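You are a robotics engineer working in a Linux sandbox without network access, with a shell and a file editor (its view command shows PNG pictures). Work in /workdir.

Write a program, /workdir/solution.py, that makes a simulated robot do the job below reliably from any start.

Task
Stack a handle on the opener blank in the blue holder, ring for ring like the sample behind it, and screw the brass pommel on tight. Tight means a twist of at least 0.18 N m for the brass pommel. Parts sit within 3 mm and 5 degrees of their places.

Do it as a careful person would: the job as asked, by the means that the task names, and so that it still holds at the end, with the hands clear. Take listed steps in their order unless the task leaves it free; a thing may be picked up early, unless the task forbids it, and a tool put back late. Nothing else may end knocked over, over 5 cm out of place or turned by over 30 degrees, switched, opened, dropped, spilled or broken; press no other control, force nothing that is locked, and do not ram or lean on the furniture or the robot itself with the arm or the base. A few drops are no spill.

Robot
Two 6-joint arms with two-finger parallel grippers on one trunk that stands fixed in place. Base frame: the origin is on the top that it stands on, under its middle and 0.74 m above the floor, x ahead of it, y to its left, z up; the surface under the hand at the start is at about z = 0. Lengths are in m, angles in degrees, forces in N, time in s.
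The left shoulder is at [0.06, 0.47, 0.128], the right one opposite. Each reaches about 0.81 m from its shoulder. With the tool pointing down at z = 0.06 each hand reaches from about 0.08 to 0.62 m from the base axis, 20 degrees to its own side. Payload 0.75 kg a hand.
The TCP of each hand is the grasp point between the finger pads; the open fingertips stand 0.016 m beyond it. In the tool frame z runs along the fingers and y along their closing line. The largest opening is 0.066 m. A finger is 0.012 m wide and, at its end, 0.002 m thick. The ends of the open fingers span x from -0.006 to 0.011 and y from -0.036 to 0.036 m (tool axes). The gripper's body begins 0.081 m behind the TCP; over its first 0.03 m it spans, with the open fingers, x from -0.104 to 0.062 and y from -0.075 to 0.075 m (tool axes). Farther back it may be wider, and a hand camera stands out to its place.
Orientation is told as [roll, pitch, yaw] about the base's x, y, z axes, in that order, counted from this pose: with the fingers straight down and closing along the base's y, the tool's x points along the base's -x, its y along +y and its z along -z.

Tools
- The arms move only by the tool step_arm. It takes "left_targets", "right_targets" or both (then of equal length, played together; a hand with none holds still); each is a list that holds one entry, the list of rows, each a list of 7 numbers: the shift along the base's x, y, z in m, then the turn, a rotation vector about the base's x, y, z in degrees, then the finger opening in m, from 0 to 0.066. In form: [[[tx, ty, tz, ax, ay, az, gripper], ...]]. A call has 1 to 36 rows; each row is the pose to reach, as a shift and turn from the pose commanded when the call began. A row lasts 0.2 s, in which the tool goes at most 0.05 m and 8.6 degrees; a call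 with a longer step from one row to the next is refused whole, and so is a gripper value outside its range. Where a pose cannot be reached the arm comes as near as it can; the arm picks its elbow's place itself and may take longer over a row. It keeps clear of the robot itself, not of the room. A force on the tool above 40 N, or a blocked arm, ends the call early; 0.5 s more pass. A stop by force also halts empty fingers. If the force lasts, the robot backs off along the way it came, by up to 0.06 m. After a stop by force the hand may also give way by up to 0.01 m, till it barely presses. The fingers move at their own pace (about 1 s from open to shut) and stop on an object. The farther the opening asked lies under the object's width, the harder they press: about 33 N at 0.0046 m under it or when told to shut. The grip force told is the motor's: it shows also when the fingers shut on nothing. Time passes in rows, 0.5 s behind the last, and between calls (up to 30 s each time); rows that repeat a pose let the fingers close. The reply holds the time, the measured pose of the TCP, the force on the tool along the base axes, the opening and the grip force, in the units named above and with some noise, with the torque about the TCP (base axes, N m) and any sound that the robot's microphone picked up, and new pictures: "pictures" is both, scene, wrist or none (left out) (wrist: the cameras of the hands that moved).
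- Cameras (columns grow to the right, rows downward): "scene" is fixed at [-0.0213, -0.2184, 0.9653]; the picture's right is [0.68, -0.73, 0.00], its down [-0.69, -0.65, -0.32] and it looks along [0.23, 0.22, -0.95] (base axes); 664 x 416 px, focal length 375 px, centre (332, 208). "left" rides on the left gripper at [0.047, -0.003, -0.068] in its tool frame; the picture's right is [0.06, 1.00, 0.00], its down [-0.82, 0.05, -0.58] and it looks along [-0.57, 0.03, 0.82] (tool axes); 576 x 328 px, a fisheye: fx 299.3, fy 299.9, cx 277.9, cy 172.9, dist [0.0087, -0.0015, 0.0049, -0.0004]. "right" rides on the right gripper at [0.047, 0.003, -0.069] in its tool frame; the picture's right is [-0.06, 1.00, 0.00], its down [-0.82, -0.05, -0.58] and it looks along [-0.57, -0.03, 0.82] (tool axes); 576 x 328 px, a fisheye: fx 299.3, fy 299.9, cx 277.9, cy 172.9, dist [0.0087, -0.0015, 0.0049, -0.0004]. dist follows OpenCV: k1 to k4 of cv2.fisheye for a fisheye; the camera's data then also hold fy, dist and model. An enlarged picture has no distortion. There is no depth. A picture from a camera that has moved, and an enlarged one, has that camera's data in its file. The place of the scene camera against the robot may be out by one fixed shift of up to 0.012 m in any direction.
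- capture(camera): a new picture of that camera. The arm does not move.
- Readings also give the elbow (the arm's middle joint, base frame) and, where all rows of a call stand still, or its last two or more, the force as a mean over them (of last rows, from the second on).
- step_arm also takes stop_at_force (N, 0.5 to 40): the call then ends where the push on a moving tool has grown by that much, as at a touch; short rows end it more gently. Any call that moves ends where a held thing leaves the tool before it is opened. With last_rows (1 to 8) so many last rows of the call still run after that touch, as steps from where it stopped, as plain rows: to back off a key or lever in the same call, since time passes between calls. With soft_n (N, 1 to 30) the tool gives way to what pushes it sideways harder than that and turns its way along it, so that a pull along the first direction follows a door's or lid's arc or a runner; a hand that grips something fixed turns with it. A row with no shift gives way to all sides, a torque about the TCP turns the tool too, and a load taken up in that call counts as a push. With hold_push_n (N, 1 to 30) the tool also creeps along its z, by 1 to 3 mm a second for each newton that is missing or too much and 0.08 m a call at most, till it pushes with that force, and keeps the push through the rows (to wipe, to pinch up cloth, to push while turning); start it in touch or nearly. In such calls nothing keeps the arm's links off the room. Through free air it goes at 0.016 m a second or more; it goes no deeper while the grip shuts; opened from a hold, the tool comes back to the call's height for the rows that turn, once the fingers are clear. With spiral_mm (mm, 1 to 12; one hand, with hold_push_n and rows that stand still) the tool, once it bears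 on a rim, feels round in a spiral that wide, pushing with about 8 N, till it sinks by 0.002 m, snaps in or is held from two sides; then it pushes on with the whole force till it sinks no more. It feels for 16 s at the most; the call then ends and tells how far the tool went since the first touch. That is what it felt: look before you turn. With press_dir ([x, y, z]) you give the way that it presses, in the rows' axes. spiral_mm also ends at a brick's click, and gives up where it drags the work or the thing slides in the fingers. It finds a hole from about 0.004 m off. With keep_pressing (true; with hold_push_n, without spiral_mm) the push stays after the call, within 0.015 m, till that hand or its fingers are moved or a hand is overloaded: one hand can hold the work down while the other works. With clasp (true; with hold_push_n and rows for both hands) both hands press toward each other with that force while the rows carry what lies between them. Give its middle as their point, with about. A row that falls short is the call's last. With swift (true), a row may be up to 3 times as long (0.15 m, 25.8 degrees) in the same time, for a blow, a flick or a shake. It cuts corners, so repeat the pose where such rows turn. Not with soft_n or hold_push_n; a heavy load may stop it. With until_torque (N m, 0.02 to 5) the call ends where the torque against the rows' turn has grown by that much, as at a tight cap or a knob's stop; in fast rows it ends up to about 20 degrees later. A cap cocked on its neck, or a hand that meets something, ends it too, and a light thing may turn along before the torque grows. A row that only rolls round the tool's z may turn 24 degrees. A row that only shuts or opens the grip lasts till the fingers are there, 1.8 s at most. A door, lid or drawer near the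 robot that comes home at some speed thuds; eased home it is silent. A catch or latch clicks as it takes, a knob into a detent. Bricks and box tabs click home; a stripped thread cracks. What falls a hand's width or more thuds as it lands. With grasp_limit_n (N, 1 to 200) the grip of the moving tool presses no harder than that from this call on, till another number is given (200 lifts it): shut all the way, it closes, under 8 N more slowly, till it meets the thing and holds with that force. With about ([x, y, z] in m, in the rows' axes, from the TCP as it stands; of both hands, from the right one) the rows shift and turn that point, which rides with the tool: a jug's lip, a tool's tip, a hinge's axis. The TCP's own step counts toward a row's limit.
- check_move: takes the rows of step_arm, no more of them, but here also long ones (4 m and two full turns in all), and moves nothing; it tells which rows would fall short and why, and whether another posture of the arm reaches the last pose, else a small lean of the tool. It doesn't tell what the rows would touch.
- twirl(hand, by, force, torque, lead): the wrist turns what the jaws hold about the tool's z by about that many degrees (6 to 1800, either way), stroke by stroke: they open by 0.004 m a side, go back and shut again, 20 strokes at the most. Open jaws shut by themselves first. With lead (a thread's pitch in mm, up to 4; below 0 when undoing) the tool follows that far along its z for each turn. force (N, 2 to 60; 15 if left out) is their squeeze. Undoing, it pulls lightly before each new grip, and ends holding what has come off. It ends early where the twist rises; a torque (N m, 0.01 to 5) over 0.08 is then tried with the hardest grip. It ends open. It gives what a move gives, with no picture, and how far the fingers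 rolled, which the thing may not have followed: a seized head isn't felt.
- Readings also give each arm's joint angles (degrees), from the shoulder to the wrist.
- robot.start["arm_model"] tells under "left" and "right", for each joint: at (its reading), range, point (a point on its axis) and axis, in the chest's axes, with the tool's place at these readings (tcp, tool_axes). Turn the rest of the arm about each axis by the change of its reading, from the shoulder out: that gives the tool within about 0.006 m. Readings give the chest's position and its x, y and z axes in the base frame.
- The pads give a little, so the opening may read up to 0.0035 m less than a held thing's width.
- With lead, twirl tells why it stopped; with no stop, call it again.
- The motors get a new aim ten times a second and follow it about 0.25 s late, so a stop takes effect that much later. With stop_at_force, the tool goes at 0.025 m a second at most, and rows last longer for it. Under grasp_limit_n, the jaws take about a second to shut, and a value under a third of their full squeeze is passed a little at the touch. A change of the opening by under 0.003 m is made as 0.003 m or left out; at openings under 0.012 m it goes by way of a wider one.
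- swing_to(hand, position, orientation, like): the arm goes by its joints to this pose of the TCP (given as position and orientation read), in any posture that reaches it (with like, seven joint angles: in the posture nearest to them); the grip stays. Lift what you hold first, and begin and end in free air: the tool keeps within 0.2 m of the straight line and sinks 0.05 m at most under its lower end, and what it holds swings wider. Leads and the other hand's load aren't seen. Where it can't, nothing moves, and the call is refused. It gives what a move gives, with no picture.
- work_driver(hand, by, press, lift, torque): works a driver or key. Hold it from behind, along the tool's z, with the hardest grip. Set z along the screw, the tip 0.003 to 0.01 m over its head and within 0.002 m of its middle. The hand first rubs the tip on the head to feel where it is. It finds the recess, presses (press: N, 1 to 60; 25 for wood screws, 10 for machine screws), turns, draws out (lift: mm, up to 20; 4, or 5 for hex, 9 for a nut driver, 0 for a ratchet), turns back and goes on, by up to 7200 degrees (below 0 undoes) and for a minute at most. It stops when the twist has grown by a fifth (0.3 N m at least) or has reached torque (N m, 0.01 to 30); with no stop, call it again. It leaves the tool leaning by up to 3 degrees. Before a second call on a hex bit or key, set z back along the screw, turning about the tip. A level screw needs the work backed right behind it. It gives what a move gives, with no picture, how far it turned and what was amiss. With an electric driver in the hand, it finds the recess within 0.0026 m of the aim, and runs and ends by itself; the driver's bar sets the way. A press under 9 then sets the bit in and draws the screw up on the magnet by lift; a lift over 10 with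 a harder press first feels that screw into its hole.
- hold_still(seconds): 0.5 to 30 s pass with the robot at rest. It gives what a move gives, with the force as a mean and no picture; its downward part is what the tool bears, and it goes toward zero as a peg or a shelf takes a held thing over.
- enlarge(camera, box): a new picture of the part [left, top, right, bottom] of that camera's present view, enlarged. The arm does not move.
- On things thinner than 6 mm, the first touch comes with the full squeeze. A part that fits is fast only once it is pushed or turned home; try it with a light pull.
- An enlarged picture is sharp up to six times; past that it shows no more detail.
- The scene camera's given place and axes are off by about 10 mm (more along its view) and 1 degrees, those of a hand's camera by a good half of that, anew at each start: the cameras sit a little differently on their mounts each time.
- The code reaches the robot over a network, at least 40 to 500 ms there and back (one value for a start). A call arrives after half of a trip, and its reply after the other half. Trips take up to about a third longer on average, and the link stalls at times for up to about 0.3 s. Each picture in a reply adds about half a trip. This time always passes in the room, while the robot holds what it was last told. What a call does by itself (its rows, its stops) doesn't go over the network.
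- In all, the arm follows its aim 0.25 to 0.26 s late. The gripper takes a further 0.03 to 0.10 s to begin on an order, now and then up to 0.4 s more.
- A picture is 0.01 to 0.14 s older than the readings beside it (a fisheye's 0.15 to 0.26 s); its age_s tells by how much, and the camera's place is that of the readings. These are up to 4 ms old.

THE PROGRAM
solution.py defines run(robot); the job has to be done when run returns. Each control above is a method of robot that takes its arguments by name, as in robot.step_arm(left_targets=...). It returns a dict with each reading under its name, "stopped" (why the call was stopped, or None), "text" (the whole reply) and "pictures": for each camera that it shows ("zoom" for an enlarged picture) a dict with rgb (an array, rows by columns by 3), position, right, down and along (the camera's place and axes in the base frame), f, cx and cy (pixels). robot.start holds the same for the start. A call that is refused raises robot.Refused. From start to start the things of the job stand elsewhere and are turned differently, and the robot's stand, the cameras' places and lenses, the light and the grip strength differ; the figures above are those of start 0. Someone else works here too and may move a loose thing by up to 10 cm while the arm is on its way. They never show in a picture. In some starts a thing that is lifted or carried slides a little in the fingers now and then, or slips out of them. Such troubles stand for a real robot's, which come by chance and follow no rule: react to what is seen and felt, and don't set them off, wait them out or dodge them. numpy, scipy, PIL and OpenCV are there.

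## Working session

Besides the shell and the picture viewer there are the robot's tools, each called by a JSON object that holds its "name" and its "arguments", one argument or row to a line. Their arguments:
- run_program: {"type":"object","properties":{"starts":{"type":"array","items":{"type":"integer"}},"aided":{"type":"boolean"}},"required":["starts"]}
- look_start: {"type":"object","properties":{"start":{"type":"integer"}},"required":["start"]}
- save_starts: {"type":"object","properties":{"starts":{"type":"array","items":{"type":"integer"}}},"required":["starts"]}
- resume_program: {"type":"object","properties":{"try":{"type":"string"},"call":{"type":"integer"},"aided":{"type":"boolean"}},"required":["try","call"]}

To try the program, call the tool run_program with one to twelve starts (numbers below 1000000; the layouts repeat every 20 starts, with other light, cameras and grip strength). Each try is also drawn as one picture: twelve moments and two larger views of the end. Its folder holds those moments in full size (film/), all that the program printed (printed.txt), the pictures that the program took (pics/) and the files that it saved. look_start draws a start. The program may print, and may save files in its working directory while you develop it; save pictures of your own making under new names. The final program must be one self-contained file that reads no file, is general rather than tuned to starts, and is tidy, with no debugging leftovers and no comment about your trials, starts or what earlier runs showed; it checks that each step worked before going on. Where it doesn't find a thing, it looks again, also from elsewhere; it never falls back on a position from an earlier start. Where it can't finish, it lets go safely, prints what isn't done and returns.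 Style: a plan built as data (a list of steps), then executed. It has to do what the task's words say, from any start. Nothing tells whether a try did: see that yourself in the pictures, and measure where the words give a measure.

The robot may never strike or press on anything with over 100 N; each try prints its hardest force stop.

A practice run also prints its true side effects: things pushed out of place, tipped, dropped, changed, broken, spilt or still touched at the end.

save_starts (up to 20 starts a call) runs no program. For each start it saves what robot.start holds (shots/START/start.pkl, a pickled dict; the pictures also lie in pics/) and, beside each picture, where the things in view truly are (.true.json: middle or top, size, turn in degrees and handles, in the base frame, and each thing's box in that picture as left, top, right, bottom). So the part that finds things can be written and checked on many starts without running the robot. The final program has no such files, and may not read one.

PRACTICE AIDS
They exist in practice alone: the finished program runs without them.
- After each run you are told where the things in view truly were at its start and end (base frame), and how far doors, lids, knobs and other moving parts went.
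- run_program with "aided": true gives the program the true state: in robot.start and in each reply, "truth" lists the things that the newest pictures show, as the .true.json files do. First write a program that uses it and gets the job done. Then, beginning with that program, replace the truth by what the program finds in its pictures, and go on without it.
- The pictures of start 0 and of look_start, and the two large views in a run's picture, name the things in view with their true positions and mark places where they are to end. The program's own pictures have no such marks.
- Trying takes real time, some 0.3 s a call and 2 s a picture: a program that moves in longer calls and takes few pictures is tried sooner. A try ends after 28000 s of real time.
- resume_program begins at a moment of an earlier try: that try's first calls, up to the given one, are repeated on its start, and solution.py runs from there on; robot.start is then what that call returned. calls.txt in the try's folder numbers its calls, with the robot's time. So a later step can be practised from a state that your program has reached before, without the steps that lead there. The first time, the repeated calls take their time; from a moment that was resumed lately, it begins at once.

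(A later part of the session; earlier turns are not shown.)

```bash
cd /workdir; cat src/p0_head.py src/p1_geometry.py src/p2_view.py src/p3_kin.py src/p4_things.py
```

```text
"""Stack the opener's handle like the sample and screw the pommel on.

Lengths are in metres and, unless a name says degrees, angles in radians.
A pose is a pair of a position and a rotation matrix, in the base frame.
"""
from contextlib import suppress
from dataclasses import dataclass, field, replace
from functools import lru_cache
from itertools import product

import cv2
import numpy as np
from scipy.optimize import least_squares
from scipy.spatial.transform import Rotation


# ---------------------------------------------------------------- geometry

UP = np.array([0.0, 0.0, 1.0])
TOOL_DOWN = np.diag([-1.0, 1.0, -1.0])
ORIGIN = (np.zeros(3), np.eye(3))


def norm(v):
    return float(np.linalg.norm(v))


def unit(v):
    return v / (np.linalg.norm(v, axis=-1, keepdims=True) + 1e-12)


def turn(vector):
    return Rotation.from_rotvec(vector).as_matrix()


def turn_of(matrix):
    return Rotation.from_matrix(matrix).as_rotvec()


def attitude(yaw_deg, tilt_deg):
    """The tool pointing down, its fingers tilted toward the given heading."""
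    angles = [0, -tilt_deg, yaw_deg]
    return Rotation.from_euler("xyz", angles, degrees=True).as_matrix() @ TOOL_DOWN


def heading(v):
    return float(np.degrees(np.arctan2(v[1], v[0])))


def degrees_between(a, b):
    return float(np.degrees(np.arccos(np.clip(unit(a) @ unit(b), -1, 1))))


def swing(a, b):
    """The smallest rotation that takes direction a to direction b."""
    axis = np.cross(a, b)
    if norm(axis) < 1e-9:
        axis = np.cross(a, [0.6, 0.8, 0.0])
    return turn(unit(axis) * np.radians(degrees_between(a, b)))


def compose(a, b):
    return a[0] + a[1] @ b[0], a[1] @ b[1]


def invert(a):
    return -a[1].T @ a[0], a[1].T


def place(pose, points):
    return pose[0] + np.asarray(points) @ pose[1].T


def shifted(pose, shift):
    return pose[0] + shift, pose[1]


def nudged(pose, twist):
    return pose[0] + twist[:3], turn(twist[3:]) @ pose[1]


def difference(a, b):
    """The shift and turn that take pose b to pose a."""
    return np.r_[a[0] - b[0], turn_of(a[1] @ b[1].T)]


def standing(x, y, yaw=0.0, z=0.0):
    return np.array([x, y, z], float), turn(UP * yaw)


# An outline is a pair of arrays: points on a body's visible edges, and the
# edges' directions there. The eye is given in the body's own frame.

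def join(outlines):
    return tuple(np.vstack(part) for part in zip(*outlines))


def segment(a, b, step):
    a, b = np.array(a, float), np.array(b, float)
    count = max(1, round(norm(b - a) / step))
    along = (np.arange(count)[:, None] + 0.5) / count
    return a + (b - a) * along, np.tile(unit(b - a), (count, 1))


def box_outline(low, high, eye, step):
    corners = np.array([low, high], float)
    facing = np.array([eye < corners[0], eye > corners[1]])
    lines = []
    for axis, s, t in product(range(3), (0, 1), (0, 1)):
        i, j = (axis + 1) % 3, (axis + 2) % 3
        if facing[s, i] or facing[t, j]:
            ends = corners.copy()
            ends[:, i], ends[:, j] = corners[s, i], corners[t, j]
            lines.append(segment(*ends, step))
    return join(lines)


def turned_outline(profile, eye, step, creases=(), count=64):
    """Outline of a turned body; its profile lists (radius, height) upward."""
    profile = np.array(profile, float)
    angle = np.arange(count) * 2 * np.pi / count
    out = np.c_[np.cos(angle), np.sin(angle), np.zeros(count)]
    run = np.diff(profile, axis=0)
    normal = unit(np.c_[run[:, 1], -run[:, 0]])
    level = normal[:, 0] * profile[:-1, 0] + normal[:, 1] * (profile[:-1, 1] - eye[2])
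    facing = normal[:, :1] * (out @ eye) > level[:, None]
    lines = []
    for k in range(1, len(profile) - 1):
        seen = facing[k - 1] | facing[k] if k in creases else facing[k - 1] != facing[k]
        lines.append((profile[k, 0] * out[seen] + profile[k, 1] * UP, np.cross(UP, out[seen])))
    for k, spread in enumerate(normal[:, 0] * norm(eye[:2])):
        if abs(level[k]) < spread and norm(run[k]) > 0.7 * step:
            for side in (-1, 1):
                at = np.arctan2(eye[1], eye[0]) + side * np.arccos(level[k] / spread)
                ends = [(r * np.cos(at), r * np.sin(at), z) for r, z in profile[k:k + 2]]
                lines.append(segment(*ends, step))
    return join(lines)


# ---------------------------------------------------------------- pictures

@dataclass
class Fit:
    """A body's pose in a picture, and how well its edges bear that out."""
    pose: tuple
    information: np.ndarray
    support: float
    seen: float


class View:
    """A picture together with the lens and the place of its camera."""

    def __init__(self, picture, pose=None):
        self.image = picture["rgb"].astype(np.float32)
        self.size = np.array(self.image.shape[1::-1])
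        self.focal = np.array([picture["f"], picture.get("fy", picture["f"])], float)
        self.centre = np.array([picture["cx"], picture["cy"]], float)
        self.fisheye = picture["dist"] if picture.get("model") == "fisheye" else None
        axes = np.array([picture["right"], picture["down"], picture["along"]]).T
        told = np.array(picture["position"], float), Rotation.from_matrix(axes).as_matrix()
        self.pose = pose or told
        self.covered = np.zeros(self.image.shape[:2], np.uint8)
        self._grain = {}

    def pixels(self, points):
        """Pixels of points that are given in the camera's frame."""
        if self.fisheye is None:
            flat = points[..., :2] / np.maximum(points[..., 2:], 1e-4)
        else:
            off_axis = np.hypot(points[..., 0], points[..., 1]) + 1e-12
            angle = np.arctan2(off_axis, points[..., 2])
            bent = angle * np.polyval([*self.fisheye[::-1], 1], np.minimum(angle, 1.5) ** 2)
            flat = points[..., :2] * (bent / off_axis)[..., None]
        return flat * self.focal + self.centre

    def project(self, points):
        return self.pixels((np.asarray(points) - self.pose[0]) @ self.pose[1])

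    def scale(self, point):
        """Pixels per metre at a point."""
        return self.focal[0] / norm(point - self.pose[0])

    def sample(self, pixels, image=None, blend=cv2.INTER_LINEAR):
        image = self.image if image is None else image
        grid = np.clip(pixels, -9, 9999).astype(np.float32).reshape(-1, pixels.shape[-2], 2)
        values = cv2.remap(image, grid, None, blend, borderMode=cv2.BORDER_REPLICATE)
        return values.reshape(*pixels.shape[:-1], -1)

    def shows(self, pixels):
        inside = ((pixels > 3) & (pixels < self.size - 4)).all(-1)
        return inside & (self.sample(pixels, self.covered, cv2.INTER_NEAREST)[..., 0] == 0)

    def cover(self, points, margin):
        """Mark what the hull of these points hides."""
        hull = cv2.convexHull(np.clip(self.project(points), -9999, 9999).astype(np.int32))
        cv2.fillConvexPoly(self.covered, hull, 1)
        cv2.polylines(self.covered, [hull], True, 1, max(1, int(2 * margin)))

    def trace(self, outline, pose):
        """An outline's offsets from the body's origin, pixels and normals."""
        points, tangents = outline(place(invert(pose), self.pose[0]))
        offsets, tangents = points @ pose[1].T, tangents @ pose[1].T
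        pixels = self.project(pose[0] + offsets)
        along = unit(self.project(pose[0] + offsets + 1e-4 * tangents) - pixels)
        return offsets, pixels, np.c_[-along[:, 1], along[:, 0]]

    def edges(self, pixels, normals, reach):
        """Distance along each normal to the likeliest edge, and its strength."""
        stride = max(0.5, reach / 12)
        steps = np.arange(-reach - 3 * stride, reach + 3.1 * stride, stride)
        across = pixels[:, None] + steps[None, :, None] * normals[:, None]
        along = np.c_[normals[:, 1], -normals[:, 0]][:, None]
        strip = sum(self.sample(across + k * along, blend=cv2.INTER_CUBIC) for k in (-1, 0, 1)) / 3
        slope = np.linalg.norm(strip[:, 4:] - strip[:, :-4], axis=2) / 2
        steps, inner = steps[3:-3], slope[:, 1:-1]
        peak = (inner >= slope[:, :-2]) & (inner > slope[:, 2:])
        best = (np.sqrt(inner) * peak * np.exp(-0.8 * (steps / reach) ** 2)).argmax(1)
        row = np.arange(len(best))
        before, at, after = (slope[row, best + k] for k in range(3))
        between = 0.5 * (before - after) / np.minimum(before - 2 * at + after, -1e-6)
        found = peak[row, best] & (at > 1.5) & self.shows(pixels)
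        return (np.where(found, steps[best] + stride * between, 0),
                np.where(found, np.minimum(at / 12, 1), 0))

    def fit(self, outline, pose, spread, prior=None):
        """Pull an outline onto the picture's edges; spread bounds shift and turn."""
        prior = prior or pose
        stiffness = np.diag(1 / np.square(spread))
        scale = self.scale(pose[0])
        fine = max(2, 0.00045 * scale)
        for reach in [*np.geomspace(max(8, 0.003 * scale), fine, 6), fine]:
            offsets, pixels, normals = self.trace(outline, pose)
            distance, strength = self.edges(pixels, normals, reach)
            moved = self.project(pose[0] + offsets + 1e-5 * np.eye(3)[:, None]) - pixels
            slope = (moved * normals).sum(2).T / 1e-5
            slope = np.c_[slope, np.cross(offsets, slope)]
            twist, pull = np.zeros(6), stiffness @ difference(prior, pose)
            for _ in range(4):
                left = distance - slope @ twist
                weight = strength / (1 + (3 * left / reach) ** 2) ** 2 * min(1, 2 * fine / reach) ** 2
                information = slope.T @ (slope * weight[:, None])
                twist = np.linalg.solve(information + stiffness, slope.T @ (weight * distance) + pull)
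            pose = nudged(pose, twist)
        seen = self.shows(pixels)
        borne = np.sqrt(strength) * np.exp(-2 * ((distance - slope @ twist) / fine) ** 2)
        return Fit(pose, information, borne.sum() / max(seen.sum(), 1), seen.mean())

    def grain(self, shrink):
        """The direction of the edge at each pixel, as a doubled angle."""
        if shrink not in self._grain:
            small = cv2.resize(self.image, None, fx=1 / shrink, fy=1 / shrink, interpolation=cv2.INTER_AREA)
            self._grain[shrink] = edge_grain(small, 1.0) * (self.covered[::shrink, ::shrink, None] == 0)[
                :small.shape[0], :small.shape[1]]
        return self._grain[shrink]

    def align(self, outline, pose, within):
        """Slide an outline across the picture to where it meets most edges."""
        shrink = 2 if self.scale(pose[0]) < 6000 else 4
        _, pixels, normals = self.trace(outline, pose)
        span = int(within * self.scale(pose[0]) / shrink) + 2
        grain = self.grain(shrink)
        cells = np.round((pixels + 0.5) / shrink - 0.5).astype(int)
        keep = ((cells >= -span) & (cells < np.array(grain.shape[1::-1]) + span)).all(1)
        if keep.sum() < 8:
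            return pose, 0.0
        cells, normals = cells[keep], normals[keep]
        low, high = cells.min(0), cells.max(0) + 1
        stamp = np.zeros((*(high - low)[::-1], 2), np.float32)
        np.add.at(stamp, tuple((cells - low).T[::-1]), doubled(normals))
        grain = cv2.copyMakeBorder(grain, *[2 * span] * 4, cv2.BORDER_CONSTANT)
        grain = grain[low[1] + span:high[1] + 3 * span, low[0] + span:high[0] + 3 * span]
        score = cv2.matchTemplate(grain, stamp, cv2.TM_CCORR)
        shift = (np.array(np.unravel_index(score.argmax(), score.shape)[::-1]) - span) * shrink
        sight = unit(pose[0] - self.pose[0])
        sideways = np.linalg.svd(sight[None])[2][1:]
        slope = (self.project(pose[0] + 1e-3 * sideways) - self.project(pose[0])).T / 1e-3
        return shifted(pose, np.linalg.solve(slope, shift) @ sideways), score.max() / len(keep)


def doubled(normals):
    return np.stack([normals[..., 0] ** 2 - normals[..., 1] ** 2, 2 * normals[..., 0] * normals[..., 1]], -1)


def edge_grain(image, blur):
    smooth = cv2.GaussianBlur(image, (0, 0), blur)
    slopes = np.stack([cv2.Sobel(smooth, -1, 1, 0), cv2.Sobel(smooth, -1, 0, 1)], -1) / 8
    grain = doubled(slopes).sum(2)
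    return grain / (np.linalg.norm(grain, axis=2, keepdims=True) + 30)


# ---------------------------------------------------------------- the arm's linkage

JOINTS = [0, 1, 3, 4, 5, 6]
FLANGE = turn([0, -np.pi / 2, 0]) @ TOOL_DOWN


@dataclass(frozen=True)
class Linkage:
    """Closed-form kinematics of one arm. Each method takes one case or rows of them."""
    shoulder: np.ndarray
    upper: float
    fore: float
    hand: float
    bend: float
    offsets: np.ndarray

    @classmethod
    def from_model(cls, model, chest):
        points = np.array(model["point"])[JOINTS]
        upper = points[2] - points[1]
        lean = np.arctan2(upper @ np.cross(model["axis"][1], UP), upper[2])
        return cls(points[1] + chest, norm(upper), norm(points[4] - points[2]),
                   norm(model["tcp"] - points[4]), lean - np.radians(model["at"][1]), np.zeros(6))

    def frames(self, q):
        """The elbow, the wrist and the tool's attitude."""
        q = q + self.offsets
        lean, pitch = q[..., 1:2] + self.bend, q[..., 1:2] + q[..., 2:3] - np.pi / 2
        out = np.stack([np.cos(q[..., 0]), np.sin(q[..., 0]), 0 * q[..., 0]], -1)
        elbow = self.shoulder + self.upper * (np.sin(lean) * out + np.cos(lean) * UP)
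        wrist = elbow + self.fore * (np.cos(pitch) * out - np.sin(pitch) * UP)
        forearm = Rotation.from_euler("ZY", np.concatenate([q[..., :1], pitch], -1))
        return elbow, wrist, (forearm * Rotation.from_euler("XYX", q[..., 3:])).as_matrix() @ FLANGE

    def forward(self, q):
        _, wrist, axes = self.frames(q)
        return wrist + self.hand * axes[..., 2], axes

    def inverse(self, pose):
        """Joint angles for a pose; out of reach, the elbow is straight."""
        position, axes = pose
        wrist = position - self.hand * axes[..., 2] - self.shoulder
        out, up = np.hypot(wrist[..., 0], wrist[..., 1]), wrist[..., 2]
        span = np.hypot(out, up)
        spread = (self.upper ** 2 + span ** 2 - self.fore ** 2) / (2 * self.upper * span)
        lean = np.arctan2(out, up) - np.arccos(np.clip(spread, -1, 1))
        pitch = np.arctan2(self.upper * np.cos(lean) - up, out - self.upper * np.sin(lean))
        base, lift = np.arctan2(wrist[..., 1], wrist[..., 0]), lean - self.bend
        forearm = Rotation.from_euler("ZY", np.stack([base, pitch], -1))
        hand = (forearm.inv() * Rotation.from_matrix(axes @ FLANGE.T)).as_euler("XYX")
        return np.concatenate([np.stack([base, lift, pitch + np.pi / 2 - lift], -1), hand], -1) - self.offsets

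    def jacobian(self, q, point):
        """How a point of the tool shifts and turns with each joint."""
        positions, axes = self.forward(q + 1e-6 * np.eye(7, 6, -1))
        positions = positions + axes @ point
        return np.c_[positions[1:] - positions[0], turn_of(axes[1:] @ axes[0].T)].T / 1e-6


# ---------------------------------------------------------------- what the things look like

RADIUS = 0.013
POMMEL, SLEEVE = "brass pommel", "maple sleeve"
HEIGHT = {
    "brass ferrule": 0.011, "black spacer": 0.005, "white spacer": 0.005, "red spacer": 0.005,
    "blue spacer": 0.005, "green spacer": 0.005, "yellow spacer": 0.005, "copper ring": 0.005,
    "leather washer": 0.009, SLEEVE: 0.020, POMMEL: 0.018,
}
RINGS = [kind for kind in HEIGHT if kind != POMMEL]

BOARD_HALF, BOARD_TOP, PEDESTAL_TOP = 0.087, 0.009, 0.017
PEGS = np.array([(x, y, PEDESTAL_TOP) for x, y in product((-0.058, 0, 0.058), repeat=2)])
SHOULDER_TOP, ROD_TOP = 0.076, 0.1915

# A tone is a hue in degrees, a saturation and a log brightness against the table's.
# Each surface has a range of each: glare makes it paler and brighter.
ANY_HUE = (-60, 300)
SURFACES = {
    "table": ((80, 150), (0.11, 0.3), (-0.4, 0.25)),
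    "wood": ((27, 37), (0.2, 0.45), (0.4, 0.8)),
    "holder": ((203, 213), (0.35, 0.65), (-0.3, 0.4)),
    "brass": ((35, 42), (0.5, 0.95), (0.1, 0.65)),
    "pale": (ANY_HUE, (0, 0.13), (0.05, 1)),
    "grey": (ANY_HUE, (0, 0.1), (-0.8, -0.1)),
    "dark": (ANY_HUE, (0, 0.3), (-3, -1.05)),
}
FACES = {
    "brass ferrule": ((35, 40), (0.1, 0.92), (0.33, 0.8)),
    "black spacer": (ANY_HUE, (0, 0.25), (-1.1, -0.15)),
    "white spacer": (ANY_HUE, (0, 0.12), (0.58, 0.9)),
    "red spacer": ((3, 10), (0.42, 0.95), (0.48, 0.8)),
    "blue spacer": ((211, 218), (0.35, 0.85), (0.35, 0.62)),
    "green spacer": ((112, 130), (0.24, 0.6), (0.28, 0.5)),
    "yellow spacer": ((38, 42), (0.45, 0.8), (0.62, 0.9)),
    "copper ring": ((19, 25), (0.12, 0.85), (0.4, 0.86)),
    "leather washer": ((19, 24), (0.5, 0.76), (-0.1, 0.3)),
    SLEEVE: ((30, 35), (0.2, 0.4), (0.52, 0.8)),
    POMMEL: ((35, 40), (0.52, 0.85), (0.28, 0.65)),
}
FLANKS = {
    "brass ferrule": ((34, 49), (0.8, 1), (-0.3, 0.6)),
    "black spacer": (ANY_HUE, (0, 0.62), (-2, -0.6)),
    "white spacer": (ANY_HUE, (0, 0.32), (0.15, 0.9)),
    "red spacer": ((4, 13), (0.75, 1), (-0.35, 0.65)),
    "blue spacer": ((209, 227), (0.3, 0.95), (-0.6, 0.45)),
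    "green spacer": ((82, 130), (0.48, 0.85), (-0.8, 0.4)),
    "yellow spacer": ((38, 44), (0.62, 0.9), (0.4, 0.85)),
    "copper ring": ((21, 28), (0.62, 0.92), (0.15, 0.62)),
    "leather washer": ((21, 26), (0.64, 0.84), (-1.1, 0)),
    SLEEVE: ((32, 38), (0.38, 0.7), (-0.45, 0.8)),
    POMMEL: ((35, 48), (0.7, 1), (-0.5, 0.55)),
}
# High above the table, copper mirrors its green.
STACKED_FLANKS = {**FLANKS, "copper ring": ((27, 31), (0.82, 1), (-0.05, 0.45))}


def tone_of(rgb, level):
    hsv = cv2.cvtColor(np.float32(rgb).reshape(-1, 1, 3) + 4, cv2.COLOR_RGB2HSV).reshape(np.shape(rgb))
    return np.stack([(hsv[..., 0] + 60) % 360 - 60, hsv[..., 1], np.log(hsv[..., 2].clip(1)) - level], -1)


def outside(values, low, high):
    return np.abs(values - np.clip(values, low, high))


def misfit(tones, ranges):
    """How far these tones lie outside a surface's ranges; the hue of a pale tone says little."""
    hue, saturation, brightness = (outside(tones[..., k], *ranges[k]) for k in range(3))
    hue = np.radians(np.minimum(hue, 70)) * tones[..., 1]
    return (hue / 0.03) ** 2 + (saturation / 0.05) ** 2 + (brightness / 0.1) ** 2


def table_level(view):
    """Log brightness of the table top in a wide picture."""
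    tones = tone_of(view.image[::3, ::3], 0)
    green = (np.abs(tones[..., 0] - 130) < 50) & (tones[..., 1] > 0.08)
    return float(np.median(tones[green if green.any() else ~green][:, 2]))


def part_outline(kind):
    half, rim = HEIGHT[kind] / 2, RADIUS - 0.00004
    if kind == POMMEL:
        dome = [(0.0129, 0.001), (0.0125, 0.003), (0.0117, 0.0047), (0.0098, 0.0066), (0.007, 0.008), (0.0035, 0.0088)]
        profile, creases = [(0, -half), (0.0128, -half), *dome, (0, half)], ()
    else:
        upper = [(rim, half - 0.0005), (rim - 0.0005, half), (0.0043, half), (0.0033, half - 0.001)]
        profile = [(0.0033, 0), *[(r, -z) for r, z in upper[::-1]], *upper, (0.0033, 0)]
        creases = (2, 3, 4, 5, 6, 7)

    def outline(eye):
        points, tangents = turned_outline(profile, eye, 0.001, creases)
        keep = (np.hypot(*points.T[:2]) > 0.006) | (points[:, 2] * np.sign(eye[2]) > 0)
        return points[keep], tangents[keep]
    return outline


def tip_outline(bare):
    """The rod's threaded end, of which this length stands out of the stack."""
    profile = [(0, -0.03), (0.00285, -0.03), (0.00285, -0.0106), (0.003, -0.0104), (0.003, -0.0015), (0.002, 0), (0, 0)]

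    def outline(eye):
        points, tangents = turned_outline(profile, eye, 0.0005, creases=(2, 5), count=40)
        keep = points[:, 2] > -min(0.022, bare - 0.001)
        return points[keep], tangents[keep]
    return outline


def board_outline(eye):
    return box_outline((-BOARD_HALF, -BOARD_HALF, 0), (BOARD_HALF, BOARD_HALF, BOARD_TOP), eye, 0.003)


def holder_outline(eye):
    return join([box_outline((-0.03, -0.05, 0), (0.03, 0.05, 0.008), eye, 0.002),
                 box_outline((-0.015, -0.031, 0.008), (0.015, 0.031, 0.03), eye, 0.002)])


def sample_outline(eye):
    label = [(-0.0356, -0.05, 0.003), (-0.0356, 0.05, 0.003), (-0.0284, 0.05, 0.03), (-0.0284, -0.05, 0.03)]
    return join([*(segment(label[k - 1], label[k], 0.003) for k in range(4)),
                 box_outline((0.0305, -0.04, 0.008), (0.0335, 0.04, 0.223), eye, 0.004),
                 turned_outline([(0, SHOULDER_TOP), (RADIUS, SHOULDER_TOP), (RADIUS, 0.19)], eye, 0.002)])


def lattice(xs, ys, zs):
    return np.array(list(product(xs, ys, zs)), float)


def rim(half_x, half_y, z):
    steps = (-0.8, -0.4, 0, 0.4, 0.8)
    return np.vstack([lattice((-half_x, half_x), np.multiply(steps, half_y), [z]),
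                      lattice(np.multiply(steps, half_x), (-half_y, half_y), [z])])


@dataclass(frozen=True)
class Fixture:
    """A large thing: its edges, and groups of points with the surfaces that may show there."""
    name: str
    outline: object
    symmetry_deg: int
    pattern: tuple
    least_score: float


BOARD = Fixture("board", board_outline, 90, (
    (rim(0.08, 0.08, BOARD_TOP), ("wood",)),
    (lattice((-0.029, 0.029), (-0.029, 0.029), [BOARD_TOP]), ("wood",)),
    (rim(0.098, 0.098, BOARD_TOP), ("table", "holder", "pale"))), 0.42)
HOLDER = Fixture("holder", holder_outline, 180, (
    (rim(0.024, 0.044, 0.008), ("holder",)),
    (rim(0.039, 0.059, 0.008), ("table", "wood", "pale"))), 0.45)
SAMPLE = Fixture("sample", sample_outline, 360, (
    (lattice([-0.032], (-0.044, -0.038, 0.038, 0.044), [0.016]), ("pale",)),
    (lattice((-0.005, 0.008), (-0.042, -0.036, 0.036, 0.042), [0.008]), ("dark",)),
    (lattice([0.03], (-0.032, -0.024, 0.024, 0.032), (0.1, 0.15, 0.21)), ("pale", "grey")),
    (lattice([0.03], (-0.05, 0.05), (0.1, 0.15, 0.21)), ("table", "wood", "dark")),
    (lattice((-0.005, 0.005), (-0.005, 0.005), [0.19]), ("brass", "wood"))), 0.3)
```

```bash
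cd /workdir; cat src/p5_find.py src/p6_arm.py
```

```text
# ---------------------------------------------------------------- finding things in a picture

WORK_AREA = np.array([(-0.25, -0.6), (0.75, 0.6)])


class Grid:
    """A grid on the table onto which pictures are laid out flat."""

    def __init__(self, area, cell):
        self.low, self.cell = area[0], cell
        self.xs, self.ys = (np.arange(low, high, cell) for low, high in area.T)

    def pixels(self, view, z):
        x, y = np.meshgrid(self.xs, self.ys, indexing="ij")
        return view.project(np.stack([x, y, np.full_like(x, z)], -1))

    def point(self, index, z):
        return np.r_[self.low + self.cell * np.array(index), z]


def find_fixture(view, level, fixture, count=1):
    """Poses of up to count such fixtures that the picture shows, best first."""
    grid, border = Grid(WORK_AREA, 0.004), 36
    tones = tone_of(view.image, level)
    surfaces = np.argmin([misfit(tones, ranges) for ranges in SURFACES.values()], axis=0)
    layers = {}
    for points, names in fixture.pattern:
        wanted = np.isin(surfaces, [list(SURFACES).index(name) for name in names]).astype(np.float32)
        for z in np.unique(points[:, 2]):
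            pixels = grid.pixels(view, z)
            layer = view.sample(pixels, wanted)[..., 0] * view.shows(pixels)
            layers[names, z] = np.pad(cv2.GaussianBlur(layer, (0, 0), 0.8), border)
    yaws = np.radians(np.arange(0, fixture.symmetry_deg, 6 if fixture.symmetry_deg < 360 else 10))
    rows, columns = len(grid.xs), len(grid.ys)
    scores = np.ones((len(yaws), rows, columns), np.float32)
    for score, yaw in zip(scores, yaws):
        for points, names in fixture.pattern:
            cells = np.round(points @ turn(UP * yaw).T / grid.cell).astype(int) + border
            score *= sum(layers[names, z][i:i + rows, j:j + columns]
                         for (i, j, _), z in zip(cells, points[:, 2])) / len(points)
    found = []
    while len(found) < count and scores.max() > fixture.least_score:
        k, i, j = np.unravel_index(scores.argmax(), scores.shape)
        found.append(standing(*grid.point((i, j), 0)[:2], yaws[k]))
        scores[:, max(0, i - 30):i + 30, max(0, j - 30):j + 30] = 0
    return found


# ---------------------------------------------------------------- the arm

class Setback(Exception):
    """A step went wrong in a way that another attempt may mend."""


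class Halt(Setback):
    """The robot ended a move early."""


WIDE_OPEN = 0.066
FULL_GRIP = 200
FINGERTIP = 0.0158
COMFORT = np.radians([(-165, 165), (-95, 64), (27, 168), (-150, 150), (10, 121), (-165, 165)])


def finger_section(back):
    """A finger's extent this far behind its tip: least x, most x and thickness."""
    return -0.0016 - 0.113 * back, 0.0092 + 0.197 * back, 0.002 + 0.42 * back


def finger_points(gap, side):
    points = []
    for back in (0, 0.006, 0.014, 0.024, 0.036, 0.05, 0.066):
        low, high, thick = finger_section(back)
        points.append(lattice(np.linspace(low, high, 3), side * (gap / 2 + np.array([0, thick])), [FINGERTIP - back]))
    return np.vstack(points)


def finger_outline(gap):
    lines = []
    for side in (-1, 1):
        near, far = (np.array([x, side * gap / 2, FINGERTIP]) for x in finger_section(0)[1::-1])
        lines += [segment(near, near + [0.0059, side * 0.0133, -0.03], 0.0015), segment(near, far, 0.001),
                  segment(far, far + [-0.0034, 0, -0.03], 0.0015)]
    return lambda eye: join(lines)


# Balls (x, y, z, radius) in the tool's frame round the rail, the cameras and the wrist.
GRIPPER_BALLS = np.array(
    [(x, y, -0.1, 0.024) for x in (-0.012, 0.012) for y in np.linspace(-0.056, 0.056, 5)]
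    + [(0.048, 0, -0.078, 0.018), (0.045, 0, -0.1, 0.02), (-0.05, 0, -0.108, 0.03), (-0.08, 0, -0.108, 0.03),
       (-0.095, 0, -0.135, 0.032), (-0.05, 0, -0.15, 0.032)]
    + [(0, 0, z, 0.043) for z in (-0.14, -0.17, -0.2)])


class Arm:
    """One arm with its camera. It learns how far it truly stands from its readings."""

    # Joint offsets, shoulder shift, link lengths, and the camera's shift and turn.
    ERROR_SPREAD = np.r_[np.radians([1.5] * 6), [0.003] * 3, [0.002] * 2, [0.0005] * 3, np.radians([0.3] * 3)]

    def __init__(self, robot, side):
        self.robot, self.side = robot, side
        model = robot.start["arm_model"][side]
        self.told = self.linkage = Linkage.from_model(model, np.array(robot.start["chest position"]))
        axes, points = np.array(model["axis"])[JOINTS], np.array(model["point"])[JOINTS]
        self.senses = np.sign([axes[0, 2], 1, 1, axes[3] @ (points[4] - points[2]), 1, axes[5] @ model["tool_axes"][2]])
        self.lead = np.zeros(6)
        self.opening = WIDE_OPEN
        self.load = None
        self.drift = np.zeros(3)
        self.read(robot.start)
        self.aim = self.told.forward(self.q)
        self.lens = View(robot.start["pictures"][side])
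        self.level = table_level(self.lens)
        self.mount = self.seat = compose(invert(self.told.forward(self.q)), self.lens.pose)
        self.home = self.told.inverse((self.told.shoulder + [0.22, 0, 0.18], TOOL_DOWN))

    def read(self, reply):
        q = np.radians(reply[f"{self.side}_joint angles"])[JOINTS] * self.senses
        rest = reply[f"{self.side}_position"] - self.told.forward(q)[0]
        self.q = q + np.linalg.pinv(self.told.jacobian(q, ORIGIN[0])[:3]) @ rest
        self.gap = reply[f"{self.side}_finger_gap"]
        self.twist = -float(reply[f"{self.side}_wrist_torque"] @ self.told.forward(self.q)[1][:, 2])

    def with_errors(self, errors):
        told = self.told
        return (replace(told, offsets=errors[:6], shoulder=told.shoulder + errors[6:9],
                        upper=told.upper + errors[9], fore=told.fore + errors[10]),
                nudged(self.seat, errors[11:]))

    def seat_camera(self, view):
        """Find the camera's true place on the gripper from the open fingers in its picture."""
        view.pose, fingers = self.mount, finger_outline(self.gap)
        starts = [view.align(fingers, shifted(ORIGIN, depth * self.mount[1][:, 2]), 0.018)[0]
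                  for depth in np.arange(-0.016, 0.017, 0.004)]
        best = max((view.fit(fingers, pose, [0.01] * 3 + [0.005] * 3) for pose in starts), key=lambda fit: fit.support)
        if best.support < 0.5:
            return False
        self.mount = self.seat = compose(invert(best.pose), self.mount)
        return True

    @property
    def tool(self):
        return self.linkage.forward(self.q)

    @property
    def camera(self):
        return compose(self.tool, self.mount)

    @property
    def parked(self):
        return np.abs(self.q - self.home).max() < np.radians(12)

    def bearing(self, point):
        return heading(point - self.linkage.shoulder)

    @staticmethod
    def can_take(q):
        return ((q > COMFORT[:, 0]) & (q < COMFORT[:, 1])).all(-1)

    def body(self, q, gap, load=None):
        """Balls that make up the arm at these joint angles: their centres and radii."""
        fingers = np.vstack([finger_points(gap, side) for side in (-1, 1)])
        balls = np.vstack([np.c_[fingers, np.zeros(len(fingers))], GRIPPER_BALLS,
                           *([] if load is None else [np.r_[load.pose[0], 0.016]])])
        elbow, wrist, axes = self.linkage.frames(np.atleast_2d(q))
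        hand = wrist[:, None] + (balls[:, :3] + self.linkage.hand * UP) @ axes.transpose(0, 2, 1)
        links = elbow[:, None] + np.linspace(0, 0.8, 5)[:, None] * (wrist - elbow)[:, None]
        return np.concatenate([hand, links], 1), np.r_[balls[:, 3], [0.05] * 5]

    def look(self, point, half_width):
        """An enlarged picture round a point, this many camera pixels to each side."""
        self.lens.pose = self.camera
        centre = np.clip(self.lens.project(point), half_width, self.lens.size - half_width)
        box = [int(edge) for edge in (*(centre - half_width), *(centre + half_width))]
        return self.view(self.robot.enlarge(camera=self.side, box=box)["pictures"]["zoom"])

    def view(self, picture):
        view = View(picture, self.camera)
        for side in (-1, 1):
            view.cover(place(self.tool, finger_points(self.gap, side)[:36]), 0)
        return view

    def slack(self, q):
        """How far each joint's friction lets it trail its aim."""
        reach = norm((self.told.frames(q)[1] - self.told.shoulder)[:2])
        return np.radians([0.19, 0.5 + 1.25 * reach, 0.48, 0.14, 0.21, 0.14])

    def anchor(self):
        """Have the arm aim at just where it stands, so that its aim is known exactly."""
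        position, axes = self.aim = self.told.forward(self.q)
        angles = Rotation.from_matrix(axes @ TOOL_DOWN).as_euler("xyz", degrees=True)
        like = np.insert(np.degrees(self.q * self.senses), 2, 0)
        self.lead = np.zeros(6)
        self.take(self.robot.swing_to(hand=self.side, position=position.tolist(), orientation=angles.tolist(),
                                      like=like.tolist()))

    def send(self, rows, **limits):
        """Play rows of shifts and turns that count from the present aim."""
        targets = [[*map(float, row[:3]), *map(float, np.degrees(row[3:])), self.opening] for row in rows]
        reply = self.robot.step_arm(**{f"{self.side}_targets": [targets]}, **limits)
        self.aim = nudged(self.aim, rows[-1])
        self.take(reply)

    def take(self, reply):
        self.read(reply)
        if reply["stopped"]:
            self.aim, self.lead = self.told.forward(self.q), np.zeros(6)
            raise Halt(reply["stopped"])
        if self.load is not None and self.gap < 0.02:
            raise Setback(f"the {self.load.kind} has left the fingers")

    def play(self, path, hold=0, free=True):
        """Go through these joint angles, a row each, aiming past them by the joints' sag and slack.

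        In free air the joints end up trailing their aim by just that much; in touch, by more.
        """
        path = [*path, *[path[-1]] * hold]
        while path:
            sag = self.told.inverse(self.aim) - self.q - self.lead
            q, lead, rows = self.q, self.lead, [np.zeros(6)]
            while path and len(rows) < 32 and norm(rows[-1][3:]) < 2.5:
                slack, target = self.slack(path[0]), path.pop(0)
                q, lead = target, np.clip(lead + (target - q) * slack / np.radians(0.05), -slack, slack)
                row = difference(self.told.forward(q + lead + sag), self.aim)
                step = row - rows[-1]
                pieces = int(max(norm(step[:3]) / 0.048, norm(step[3:]) / np.radians(8.3))) + 1
                rows += list(np.linspace(rows[-1], row, pieces + 1)[1:])
            before = self.q
            self.send(rows[1:])
            sliding = (np.abs(self.q - before) > np.radians(0.12)) & (np.abs(lead) > 0.99 * slack)
            self.lead = q + lead - self.q
            if free:
                self.lead = np.where(sliding, lead, self.lead.clip(-slack, slack))

    def roll(self, angle, pace_deg, **limits):
        """Turn the last joint alone, by at most this much a row."""
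        count = int(np.degrees(abs(angle)) / pace_deg) + 1
        self.send(np.linspace(np.zeros(6), np.r_[0, 0, 0, angle * self.aim[1][:, 2]], count + 1)[1:], **limits)

    def straight(self, start, goal, step):
        """Joint angles along a straight way between two poses, without the first."""
        way = difference(goal, start)
        count = int(max(norm(way[:3]) / step, norm(way[3:]) / 0.1)) + 1
        return np.array([self.linkage.inverse(nudged(start, way * k / count)) for k in range(1, count + 1)])

    def slide(self, *goals, step=0.012, hold=0, free=False):
        ways = [self.straight(start, goal, step) for start, goal in zip([self.tool, *goals], goals)]
        self.play(np.vstack(ways), hold, free)

    def steer(self, goal, point):
        """A short step that puts a point of the tool right; it spares the stiff shoulder a small turn."""
        change = self.linkage.inverse(goal) - self.q
        if abs(change[1]) < np.radians(0.8 if change[1] * self.lead[1] <= 0 else 0.15):
            weight = np.array([1, 1, 0.5, 0.04, 0.04, 0.04])
            slope = self.linkage.jacobian(self.q, point) * weight[:, None] * [1, 0, 1, 1, 1, 1]
            wanted = np.r_[place(goal, point) - place(self.tool, point), turn_of(goal[1] @ self.tool[1].T)]
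            change = np.linalg.lstsq(slope, wanted * weight, rcond=None)[0]
        self.play([self.q + change])

    def miss(self, goal, point):
        return place(self.tool, point) - place(goal, point)

    def settle(self, goal, point, sideways, upward):
        """Steer until a point of the tool is this near its goal; tell whether it is."""
        last = 0.01
        for attempt in range(6):
            miss, lenience = self.miss(goal, point), 1 + 0.15 * attempt
            if norm(miss[:2]) < sideways * lenience and abs(miss[2]) < upward * lenience:
                return True
            if attempt == 5 or miss[2] > max(0.0025, 0.8 * last):
                return False
            last = abs(miss[2])
            self.steer(goal, point)

    def jaws(self, opening, **limits):
        self.opening = opening
        self.send([np.zeros(6)], **limits)

    def rows_along(self, corners):
        """Joint angles a row apart along a way with corners, easing off at both ends."""
        dense = np.vstack([np.linspace(a, b, 30, endpoint=False) for a, b in zip(corners, corners[1:])] + [corners[-1]])
        positions, axes = self.linkage.forward(dense)
        turns = np.linalg.norm(turn_of(axes[1:] @ axes[:-1].transpose(0, 2, 1)), axis=1)
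        shifts = np.linalg.norm(np.diff(positions, axis=0), axis=1)
        effort = np.max([shifts / 0.04, turns / 0.125, np.abs(np.diff(dense, axis=0)).max(1) / 0.15], axis=0)
        clock = np.r_[0, np.cumsum(effort + 1e-9)]
        paces = np.r_[0.5, np.ones(max(0, int(np.ceil(clock[-1] - 1.3)))), 0.55, 0.25]
        times = np.cumsum(paces) / paces.sum() * clock[-1]
        return np.stack([np.interp(times, clock, joint) for joint in dense.T], 1)

    def lifted(self, q, height):
        """The nearest joint angles with the tool at least this high."""
        position, axes = self.linkage.forward(q)
        if position[2] >= height:
            return q
        inward = unit((self.linkage.shoulder - position) * [1, 1, 0])
        for back in np.arange(0, 0.15, 0.015):
            raised = self.linkage.inverse((np.r_[position[:2], height] + back * inward, axes))
            if raised[2] > COMFORT[2, 0]:
                break
        return raised if self.can_take(raised) else q
```

```bash
cd /workdir; cat src/p7_bench.py
```

```text
# ---------------------------------------------------------------- what stands on the table

@dataclass(eq=False)
class Part:
    """A ring or the pommel: its middle and axis, and how badly each kind would explain it."""
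    kind: str
    pose: tuple
    doubt: dict = field(default_factory=dict)
    failures: int = 0

    @property
    def axis(self):
        return self.pose[1][:, 2]

    @property
    def level(self):
        return (self.axis[2] if self.kind == POMMEL else abs(self.axis[2])) > 0.995

    @property
    def top(self):
        upright = abs(self.axis[2])
        return self.pose[0][2] + HEIGHT[self.kind] / 2 * upright + RADIUS * np.sqrt(max(0, 1 - upright ** 2))


def block(pose, half_x, half_y, top, rounding=0.0, forward=0.0):
    """An obstacle that stands on the table: a box with rounded corners."""
    x, y, _ = place(pose, [forward, 0, 0])
    return x, y, np.radians(heading(pose[1][:, 0])), half_x - rounding, half_y - rounding, rounding, top


def post(point, radius, top):
    return block(standing(*point[:2]), radius, radius, top, radius)


def corners(pose, half_x, half_y, top, forward=0.0):
    return place(pose, lattice((forward - half_x, forward + half_x), (-half_y, half_y), (0, top)))


class Bench:
    """All that is known of the things on the table."""

    def __init__(self, shoulders):
        self.shoulders = shoulders
        self.boards, self.parts, self.stacked = [], [], []
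        self.holder = self.sample = self.tip = None

    @property
    def stack_top(self):
        return SHOULDER_TOP + sum(HEIGHT[kind] for kind in self.stacked)

    def note(self, part):
        """Add a part that was seen, together with what earlier looks at that place showed."""
        for known in [known for known in self.parts if norm((known.pose[0] - part.pose[0])[:2]) < 0.022]:
            self.parts.remove(known)
            least = min(known.doubt.values())
            part.doubt = {kind: doubt + 0.7 * min(known.doubt[kind] - least, 12) for kind, doubt in part.doubt.items()}
        part.kind = min(part.doubt, key=part.doubt.get)
        self.parts.append(part)

    def supports(self, point, within):
        """Heights at which a part near this point may rest."""
        heights = set()
        for board in self.boards:
            local = place(invert(board), point)
            inside = BOARD_HALF - np.abs(local[:2]).max()
            if np.linalg.norm((PEGS - local)[:, :2], axis=1).min() < within:
                heights.add(PEDESTAL_TOP)
            if inside > -within:
                heights.add(BOARD_TOP)
            if inside > within:
                return sorted(heights)
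        return sorted(heights | {0.0})

    def resting_height(self, kind, centre):
        """The height nearest this one at which the middle of a level part may be."""
        heights = np.array(self.supports(centre, 0.006)) + HEIGHT[kind] / 2
        return heights[np.abs(heights - centre[2]).argmin()]

    def obstacles(self, without=None):
        solids = [block(ORIGIN, 5, 5, 0), post(ORIGIN[0], 0.05, 0.11), block(ORIGIN, 0.1, 0.028, 1, 0.028, -0.07)]
        for shoulder in self.shoulders:
            foot = standing(*shoulder[:2])
            solids += [block(foot, 0.16, 0.105, 0.03, 0.06, -0.055), post(shoulder, 0.075, 0.16)]
        for board in self.boards:
            solids.append(block(board, BOARD_HALF, BOARD_HALF, BOARD_TOP))
            solids += [post(peg, 0.007, 0.021) for peg in place(board, PEGS)
                       if without is None or norm((peg - without.pose[0])[:2]) > 0.004]
        if self.holder is not None:
            solids += [block(self.holder, 0.03, 0.05, 0.01), block(self.holder, 0.015, 0.031, 0.03),
                       block(self.holder, 0.006, 0.022, 0.066), post(self.tip, RADIUS + 0.001, self.stack_top),
                       post(self.tip, 0.004, ROD_TOP)]
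        if self.sample is not None:
            solids += [block(self.sample, 0.037, 0.05, 0.032), post(self.sample[0], 0.022, 0.203),
                       block(self.sample, 0.004, 0.04, 0.225, forward=0.032), block(self.sample, 1, 2, 2, forward=1.27)]
        for part in self.parts:
            if part is not without:
                solids.append(post(part.pose[0], RADIUS if part.level else 0.016, part.top))
        return np.array(solids)

    def cover(self, view):
        """Mark what the tall things hide in a picture."""
        view.cover(corners(ORIGIN, 0.05, 0.05, 0.06), 2)
        if self.holder is not None:
            view.cover(corners(self.holder, 0.03, 0.05, 0.02), 2)
            view.cover(corners(self.holder, 0.016, 0.018, self.stack_top + 0.003), 2)
        if self.sample is not None:
            view.cover(corners(self.sample, 0.036, 0.05, 0.03), 2)
            view.cover(corners(self.sample, 0.024, 0.04, 0.225, 0.01), 2)


def clearance(body, obstacles):
    """The least distance between each set of balls and the obstacles."""
    centres, radii = body
    least = np.full(len(centres), 0.1)
    low, high = centres.min((0, 1)), centres.max((0, 1))
    for x, y, yaw, half_x, half_y, rounding, top in obstacles:
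        span = np.hypot(half_x, half_y) + rounding + 0.08
        if top < low[2] - 0.08 or (np.array([x, y]) < low[:2] - span).any() or (np.array([x, y]) > high[:2] + span).any():
            continue
        dx, dy = centres[..., 0] - x, centres[..., 1] - y
        along = np.abs(dx * np.cos(yaw) + dy * np.sin(yaw)) - half_x
        across = np.abs(dy * np.cos(yaw) - dx * np.sin(yaw)) - half_y
        distance = beyond(beyond(along, across) - rounding, centres[..., 2] - top) - radii
        least = np.minimum(least, distance.min(1))
    return least


def beyond(a, b):
    """Signed distance from a corner, given the signed distances from its two faces."""
    return np.hypot(np.maximum(a, 0), np.maximum(b, 0)) + np.minimum(np.maximum(a, b), 0)


def spot_parts(view, level, area, z):
    """Places at height z where the picture shows something round or of a part's colour."""
    grid = Grid(area, 0.001)
    pixels = grid.pixels(view, z)
    blur = max(0.3, 0.0004 * view.scale(np.r_[area.mean(0), z]))
    flat = view.sample(pixels, cv2.GaussianBlur(view.image, (0, 0), blur))
    shown = view.shows(pixels)
    offsets = np.stack(np.meshgrid(*[np.arange(-22, 23)] * 2, indexing="ij"), -1).astype(np.float32)
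    distance = np.linalg.norm(offsets, axis=2)

    def mean_over(image, stamp, weight=1):
        return cv2.filter2D(image.astype(np.float32), -1, stamp * weight / stamp.sum(), borderType=cv2.BORDER_CONSTANT)

    grain, band = edge_grain(flat, 0.9) * shown[..., None], np.exp(-0.5 * (distance - 12.7) ** 2)
    outward = doubled(unit(offsets[..., ::-1]))
    roundness = sum(mean_over(grain[..., k], band, outward[..., k]) for k in (0, 1))
    face, around = (np.float32((distance > low) & (distance < high)) for low, high in ((4.5, 10.5), (16, 22)))
    tones = tone_of(flat, level)
    table, wood = (misfit(tones, SURFACES[name]) for name in ("table", "wood"))
    colour = np.zeros_like(roundness)
    for kind in HEIGHT:
        ground = np.minimum(9, table if kind == SLEEVE else np.minimum(table, wood + 1))
        member = shown * (0.5 + 0.5 * np.tanh((ground - misfit(tones, FACES[kind])) / 2))
        apart = 1 - 0.55 * mean_over(member + ~shown, around)
        if kind == SLEEVE:
            apart = 0.25 + 0.75 * mean_over(shown & (table < wood), around)
        colour = np.maximum(colour, mean_over(member, face) * apart)
    score, spots = colour + roundness, []
    while score.max() > 0.85:
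        i, j = np.unravel_index(score.argmax(), score.shape)
        spots.append(grid.point((i, j), z))
        cv2.circle(score, (int(j), int(i)), 21, 0, -1)
    return spots


def circle(radius, z=0.0):
    angle = np.arange(24) * np.pi / 12
    return np.c_[radius * np.cos(angle), radius * np.sin(angle), np.full(24, z)]


def tone_at(view, level, pose, points):
    """The middling tone of those of these points of a body that the picture shows."""
    pixels = view.project(place(pose, points))
    shown = view.shows(pixels)
    return tone_of(np.median(view.sample(pixels)[shown if shown.any() else ~shown], axis=0), level)


def face_tone(view, level, pose, z):
    return tone_at(view, level, pose, np.vstack([circle(radius, z) for radius in (0.0065, 0.0085, 0.0105)]))


def colour_doubt(view, level, kind, pose):
    """How unlike this kind's the face, the hole and the flank of a part at this pose look."""
    height, eye = HEIGHT[kind], place(invert(pose), view.pose[0])
    top = np.sign(eye[2]) * height * (0.35 if kind == POMMEL else 0.5)
    face = face_tone(view, level, pose, top)
    hole = min(tone_at(view, level, pose, circle(radius, top))[2] for radius in (0.0015, 0.0022, 0.0028, 0.0034))
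    shade = (-0.1, 9) if kind == POMMEL else (-9, -0.8) if height > 0.01 else (-9, 9 if "black" in kind else -0.25)
    wall = np.vstack([circle(RADIUS, share * height) for share in (-0.2, 0, 0.2)])
    flank = tone_at(view, level, pose, wall[wall[:, :2] @ unit(eye[:2]) > 0.7 * RADIUS])
    slant, scale = abs(unit(eye)[2]), view.scale(pose[0])
    return (min(1, 2 * slant) * (min(misfit(face, FACES[kind]), 25) + min((outside(hole - face[2], *shade) / 0.1) ** 2, 9))
            + min(1, np.sqrt(1 - slant ** 2) * height * scale / 4) ** 2 * min(misfit(flank, FLANKS[kind]), 16))


def on_sight(view, point, z):
    """The point at height z that lies in line with this one in the picture."""
    sight = point - view.pose[0]
    return view.pose[0] + sight * (z - view.pose[0][2]) / sight[2]


def fit_doubt(view, level, kind, fit):
    usual = 0.92 if kind == POMMEL else 0.82
    return colour_doubt(view, level, kind, fit.pose) + 30 * (usual - fit.support) + 30 * (fit.seen < 0.6)


def identify(view, level, spot, bench):
    """Fit each likely kind of part, standing level on what is there, to a spot; return the best, or None."""
    face = face_tone(view, level, (spot, np.eye(3)), 0)
    fits, doubt = {}, dict.fromkeys(HEIGHT, 40.0)
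    for kind in sorted(HEIGHT, key=lambda kind: misfit(face, FACES[kind]))[:5]:
        outline, height = part_outline(kind), HEIGHT[kind]
        starts = []
        for support in (0.0, BOARD_TOP, PEDESTAL_TOP):
            middle = on_sight(view, spot, support + height - (0.007 if kind == POMMEL else 0)) * [1, 1, 0]
            if support in bench.supports(middle, 0.008):
                starts.append(view.align(outline, (middle + (support + height / 2) * UP, np.eye(3)), 0.005))
        if starts and misfit(face, FACES[kind]) < 25:
            pose = max(starts, key=lambda start: start[1])[0]
            fits[kind] = view.fit(outline, pose, [0.01, 0.01, 0.003, 0.02, 0.02, 0.001])
            doubt[kind] = fit_doubt(view, level, kind, fits[kind])
    kind = min(doubt, key=doubt.get)
    return Part(kind, (fits[kind].pose[0], np.eye(3)), doubt) if doubt[kind] < 13 else None


def fit_any_way_up(view, level, kind, centre, within):
    """The fit of a part near this place that is least in doubt, however it lies, and that doubt."""
    outline = part_outline(kind)
    cones = [(0, 1), (21, 8), (43, 10), (66, 12), (90, 16)] + [(115, 12), (145, 8), (180, 1)] * (kind == POMMEL)
    starts = [view.align(outline, (centre, turn(UP * 2 * np.pi * k / count) @ turn([0, np.radians(tilt), 0])), within)
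              for tilt, count in cones for k in range(count)]
    fits = [view.fit(outline, pose, [0.01] * 3 + [0.2] * 3) for pose, _ in sorted(starts, key=lambda start: -start[1])[:6]]
    return min(((fit, fit_doubt(view, level, kind, fit)) for fit in fits), key=lambda pair: pair[1])


def settle_pose(view, level, part, stands_level):
    """A part as a close picture shows it near its supposed pose, or None if it isn't there."""
    if stands_level:
        outline = part_outline(part.kind)
        fit = view.fit(outline, part.pose, [0.01, 0.01, 0.004, 0.01, 0.01, 0.001])
        free = view.fit(outline, fit.pose, [0.01] * 3 + [0.2] * 3)
        if fit.support > 0.55 and degrees_between(free.pose[1][:, 2], UP) < 7:
            return replace(part, pose=(fit.pose[0], np.eye(3)))
    fit, doubt = fit_any_way_up(view, level, part.kind, part.pose[0], 0.016)
    if doubt > 20:
        return None
    axis = fit.pose[1][:, 2]
    axis = axis if part.kind == POMMEL or axis[2] > 0 else -axis
    return replace(part, pose=(fit.pose[0], swing(UP, axis) if degrees_between(axis, UP) > 7 else np.eye(3)))


def flank_misfits(view, level, pose, heights):
    """For each kind, how unlike it the front of an upright handle looks at each of these heights."""
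    eye = place(invert(pose), view.pose[0])
    angle, z = np.meshgrid(np.arctan2(eye[1], eye[0]) + np.linspace(-0.8, 0.8, 25), heights)
    pixels = view.project(place(pose, np.stack([RADIUS * np.cos(angle), RADIUS * np.sin(angle), z], -1)))
    tones = tone_of(np.median(view.sample(pixels), axis=1), level)
    return {kind: np.log1p(misfit(tones, STACKED_FLANKS[kind])) for kind in HEIGHT}


def read_stack(view, level, pose):
    """The likeliest reading of a finished handle: its doubt, and its parts' kinds from the bottom up."""
    cell, below = 0.0005, 6
    heights = SHOULDER_TOP + cell * (np.arange(260) - below + 0.5)
    misfits = flank_misfits(view, level, pose, heights)
    best = {row: (0.3 * abs(row - below), ()) for row in range(2 * below)}
    readings = []
    for row in range(len(heights)):
        if row not in best:
            continue
        cost, kinds = best[row]
        for kind, height in HEIGHT.items():
            rows = round(height / cell)
            body = misfits[kind][row + 2:row + (20 if kind == POMMEL else rows - 2)]
            if kind == POMMEL and abs(heights[row] - ROD_TOP + 0.008) < 0.0045:
                readings.append((cost + body.sum(), (*kinds, kind)))
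            elif kind != POMMEL and row + rows < len(heights):
                for end in (row + rows - 1, row + rows, row + rows + 1):
                    total = cost + 1 + rows * body.mean() + 2 * (end != row + rows)
                    if total < best.get(end, (np.inf,))[0]:
                        best[end] = total, (*kinds, kind)
    return min(readings)


def read_handle(view, pose):
    """The kinds of a finished handle's parts from the bottom up, or None where the picture leaves doubt."""
    doubt, kinds = min(read_stack(view, table_level(view) + shade, pose) for shade in (0, -0.15, 0.15, 0.3))
    return kinds if doubt < 75 else None
```

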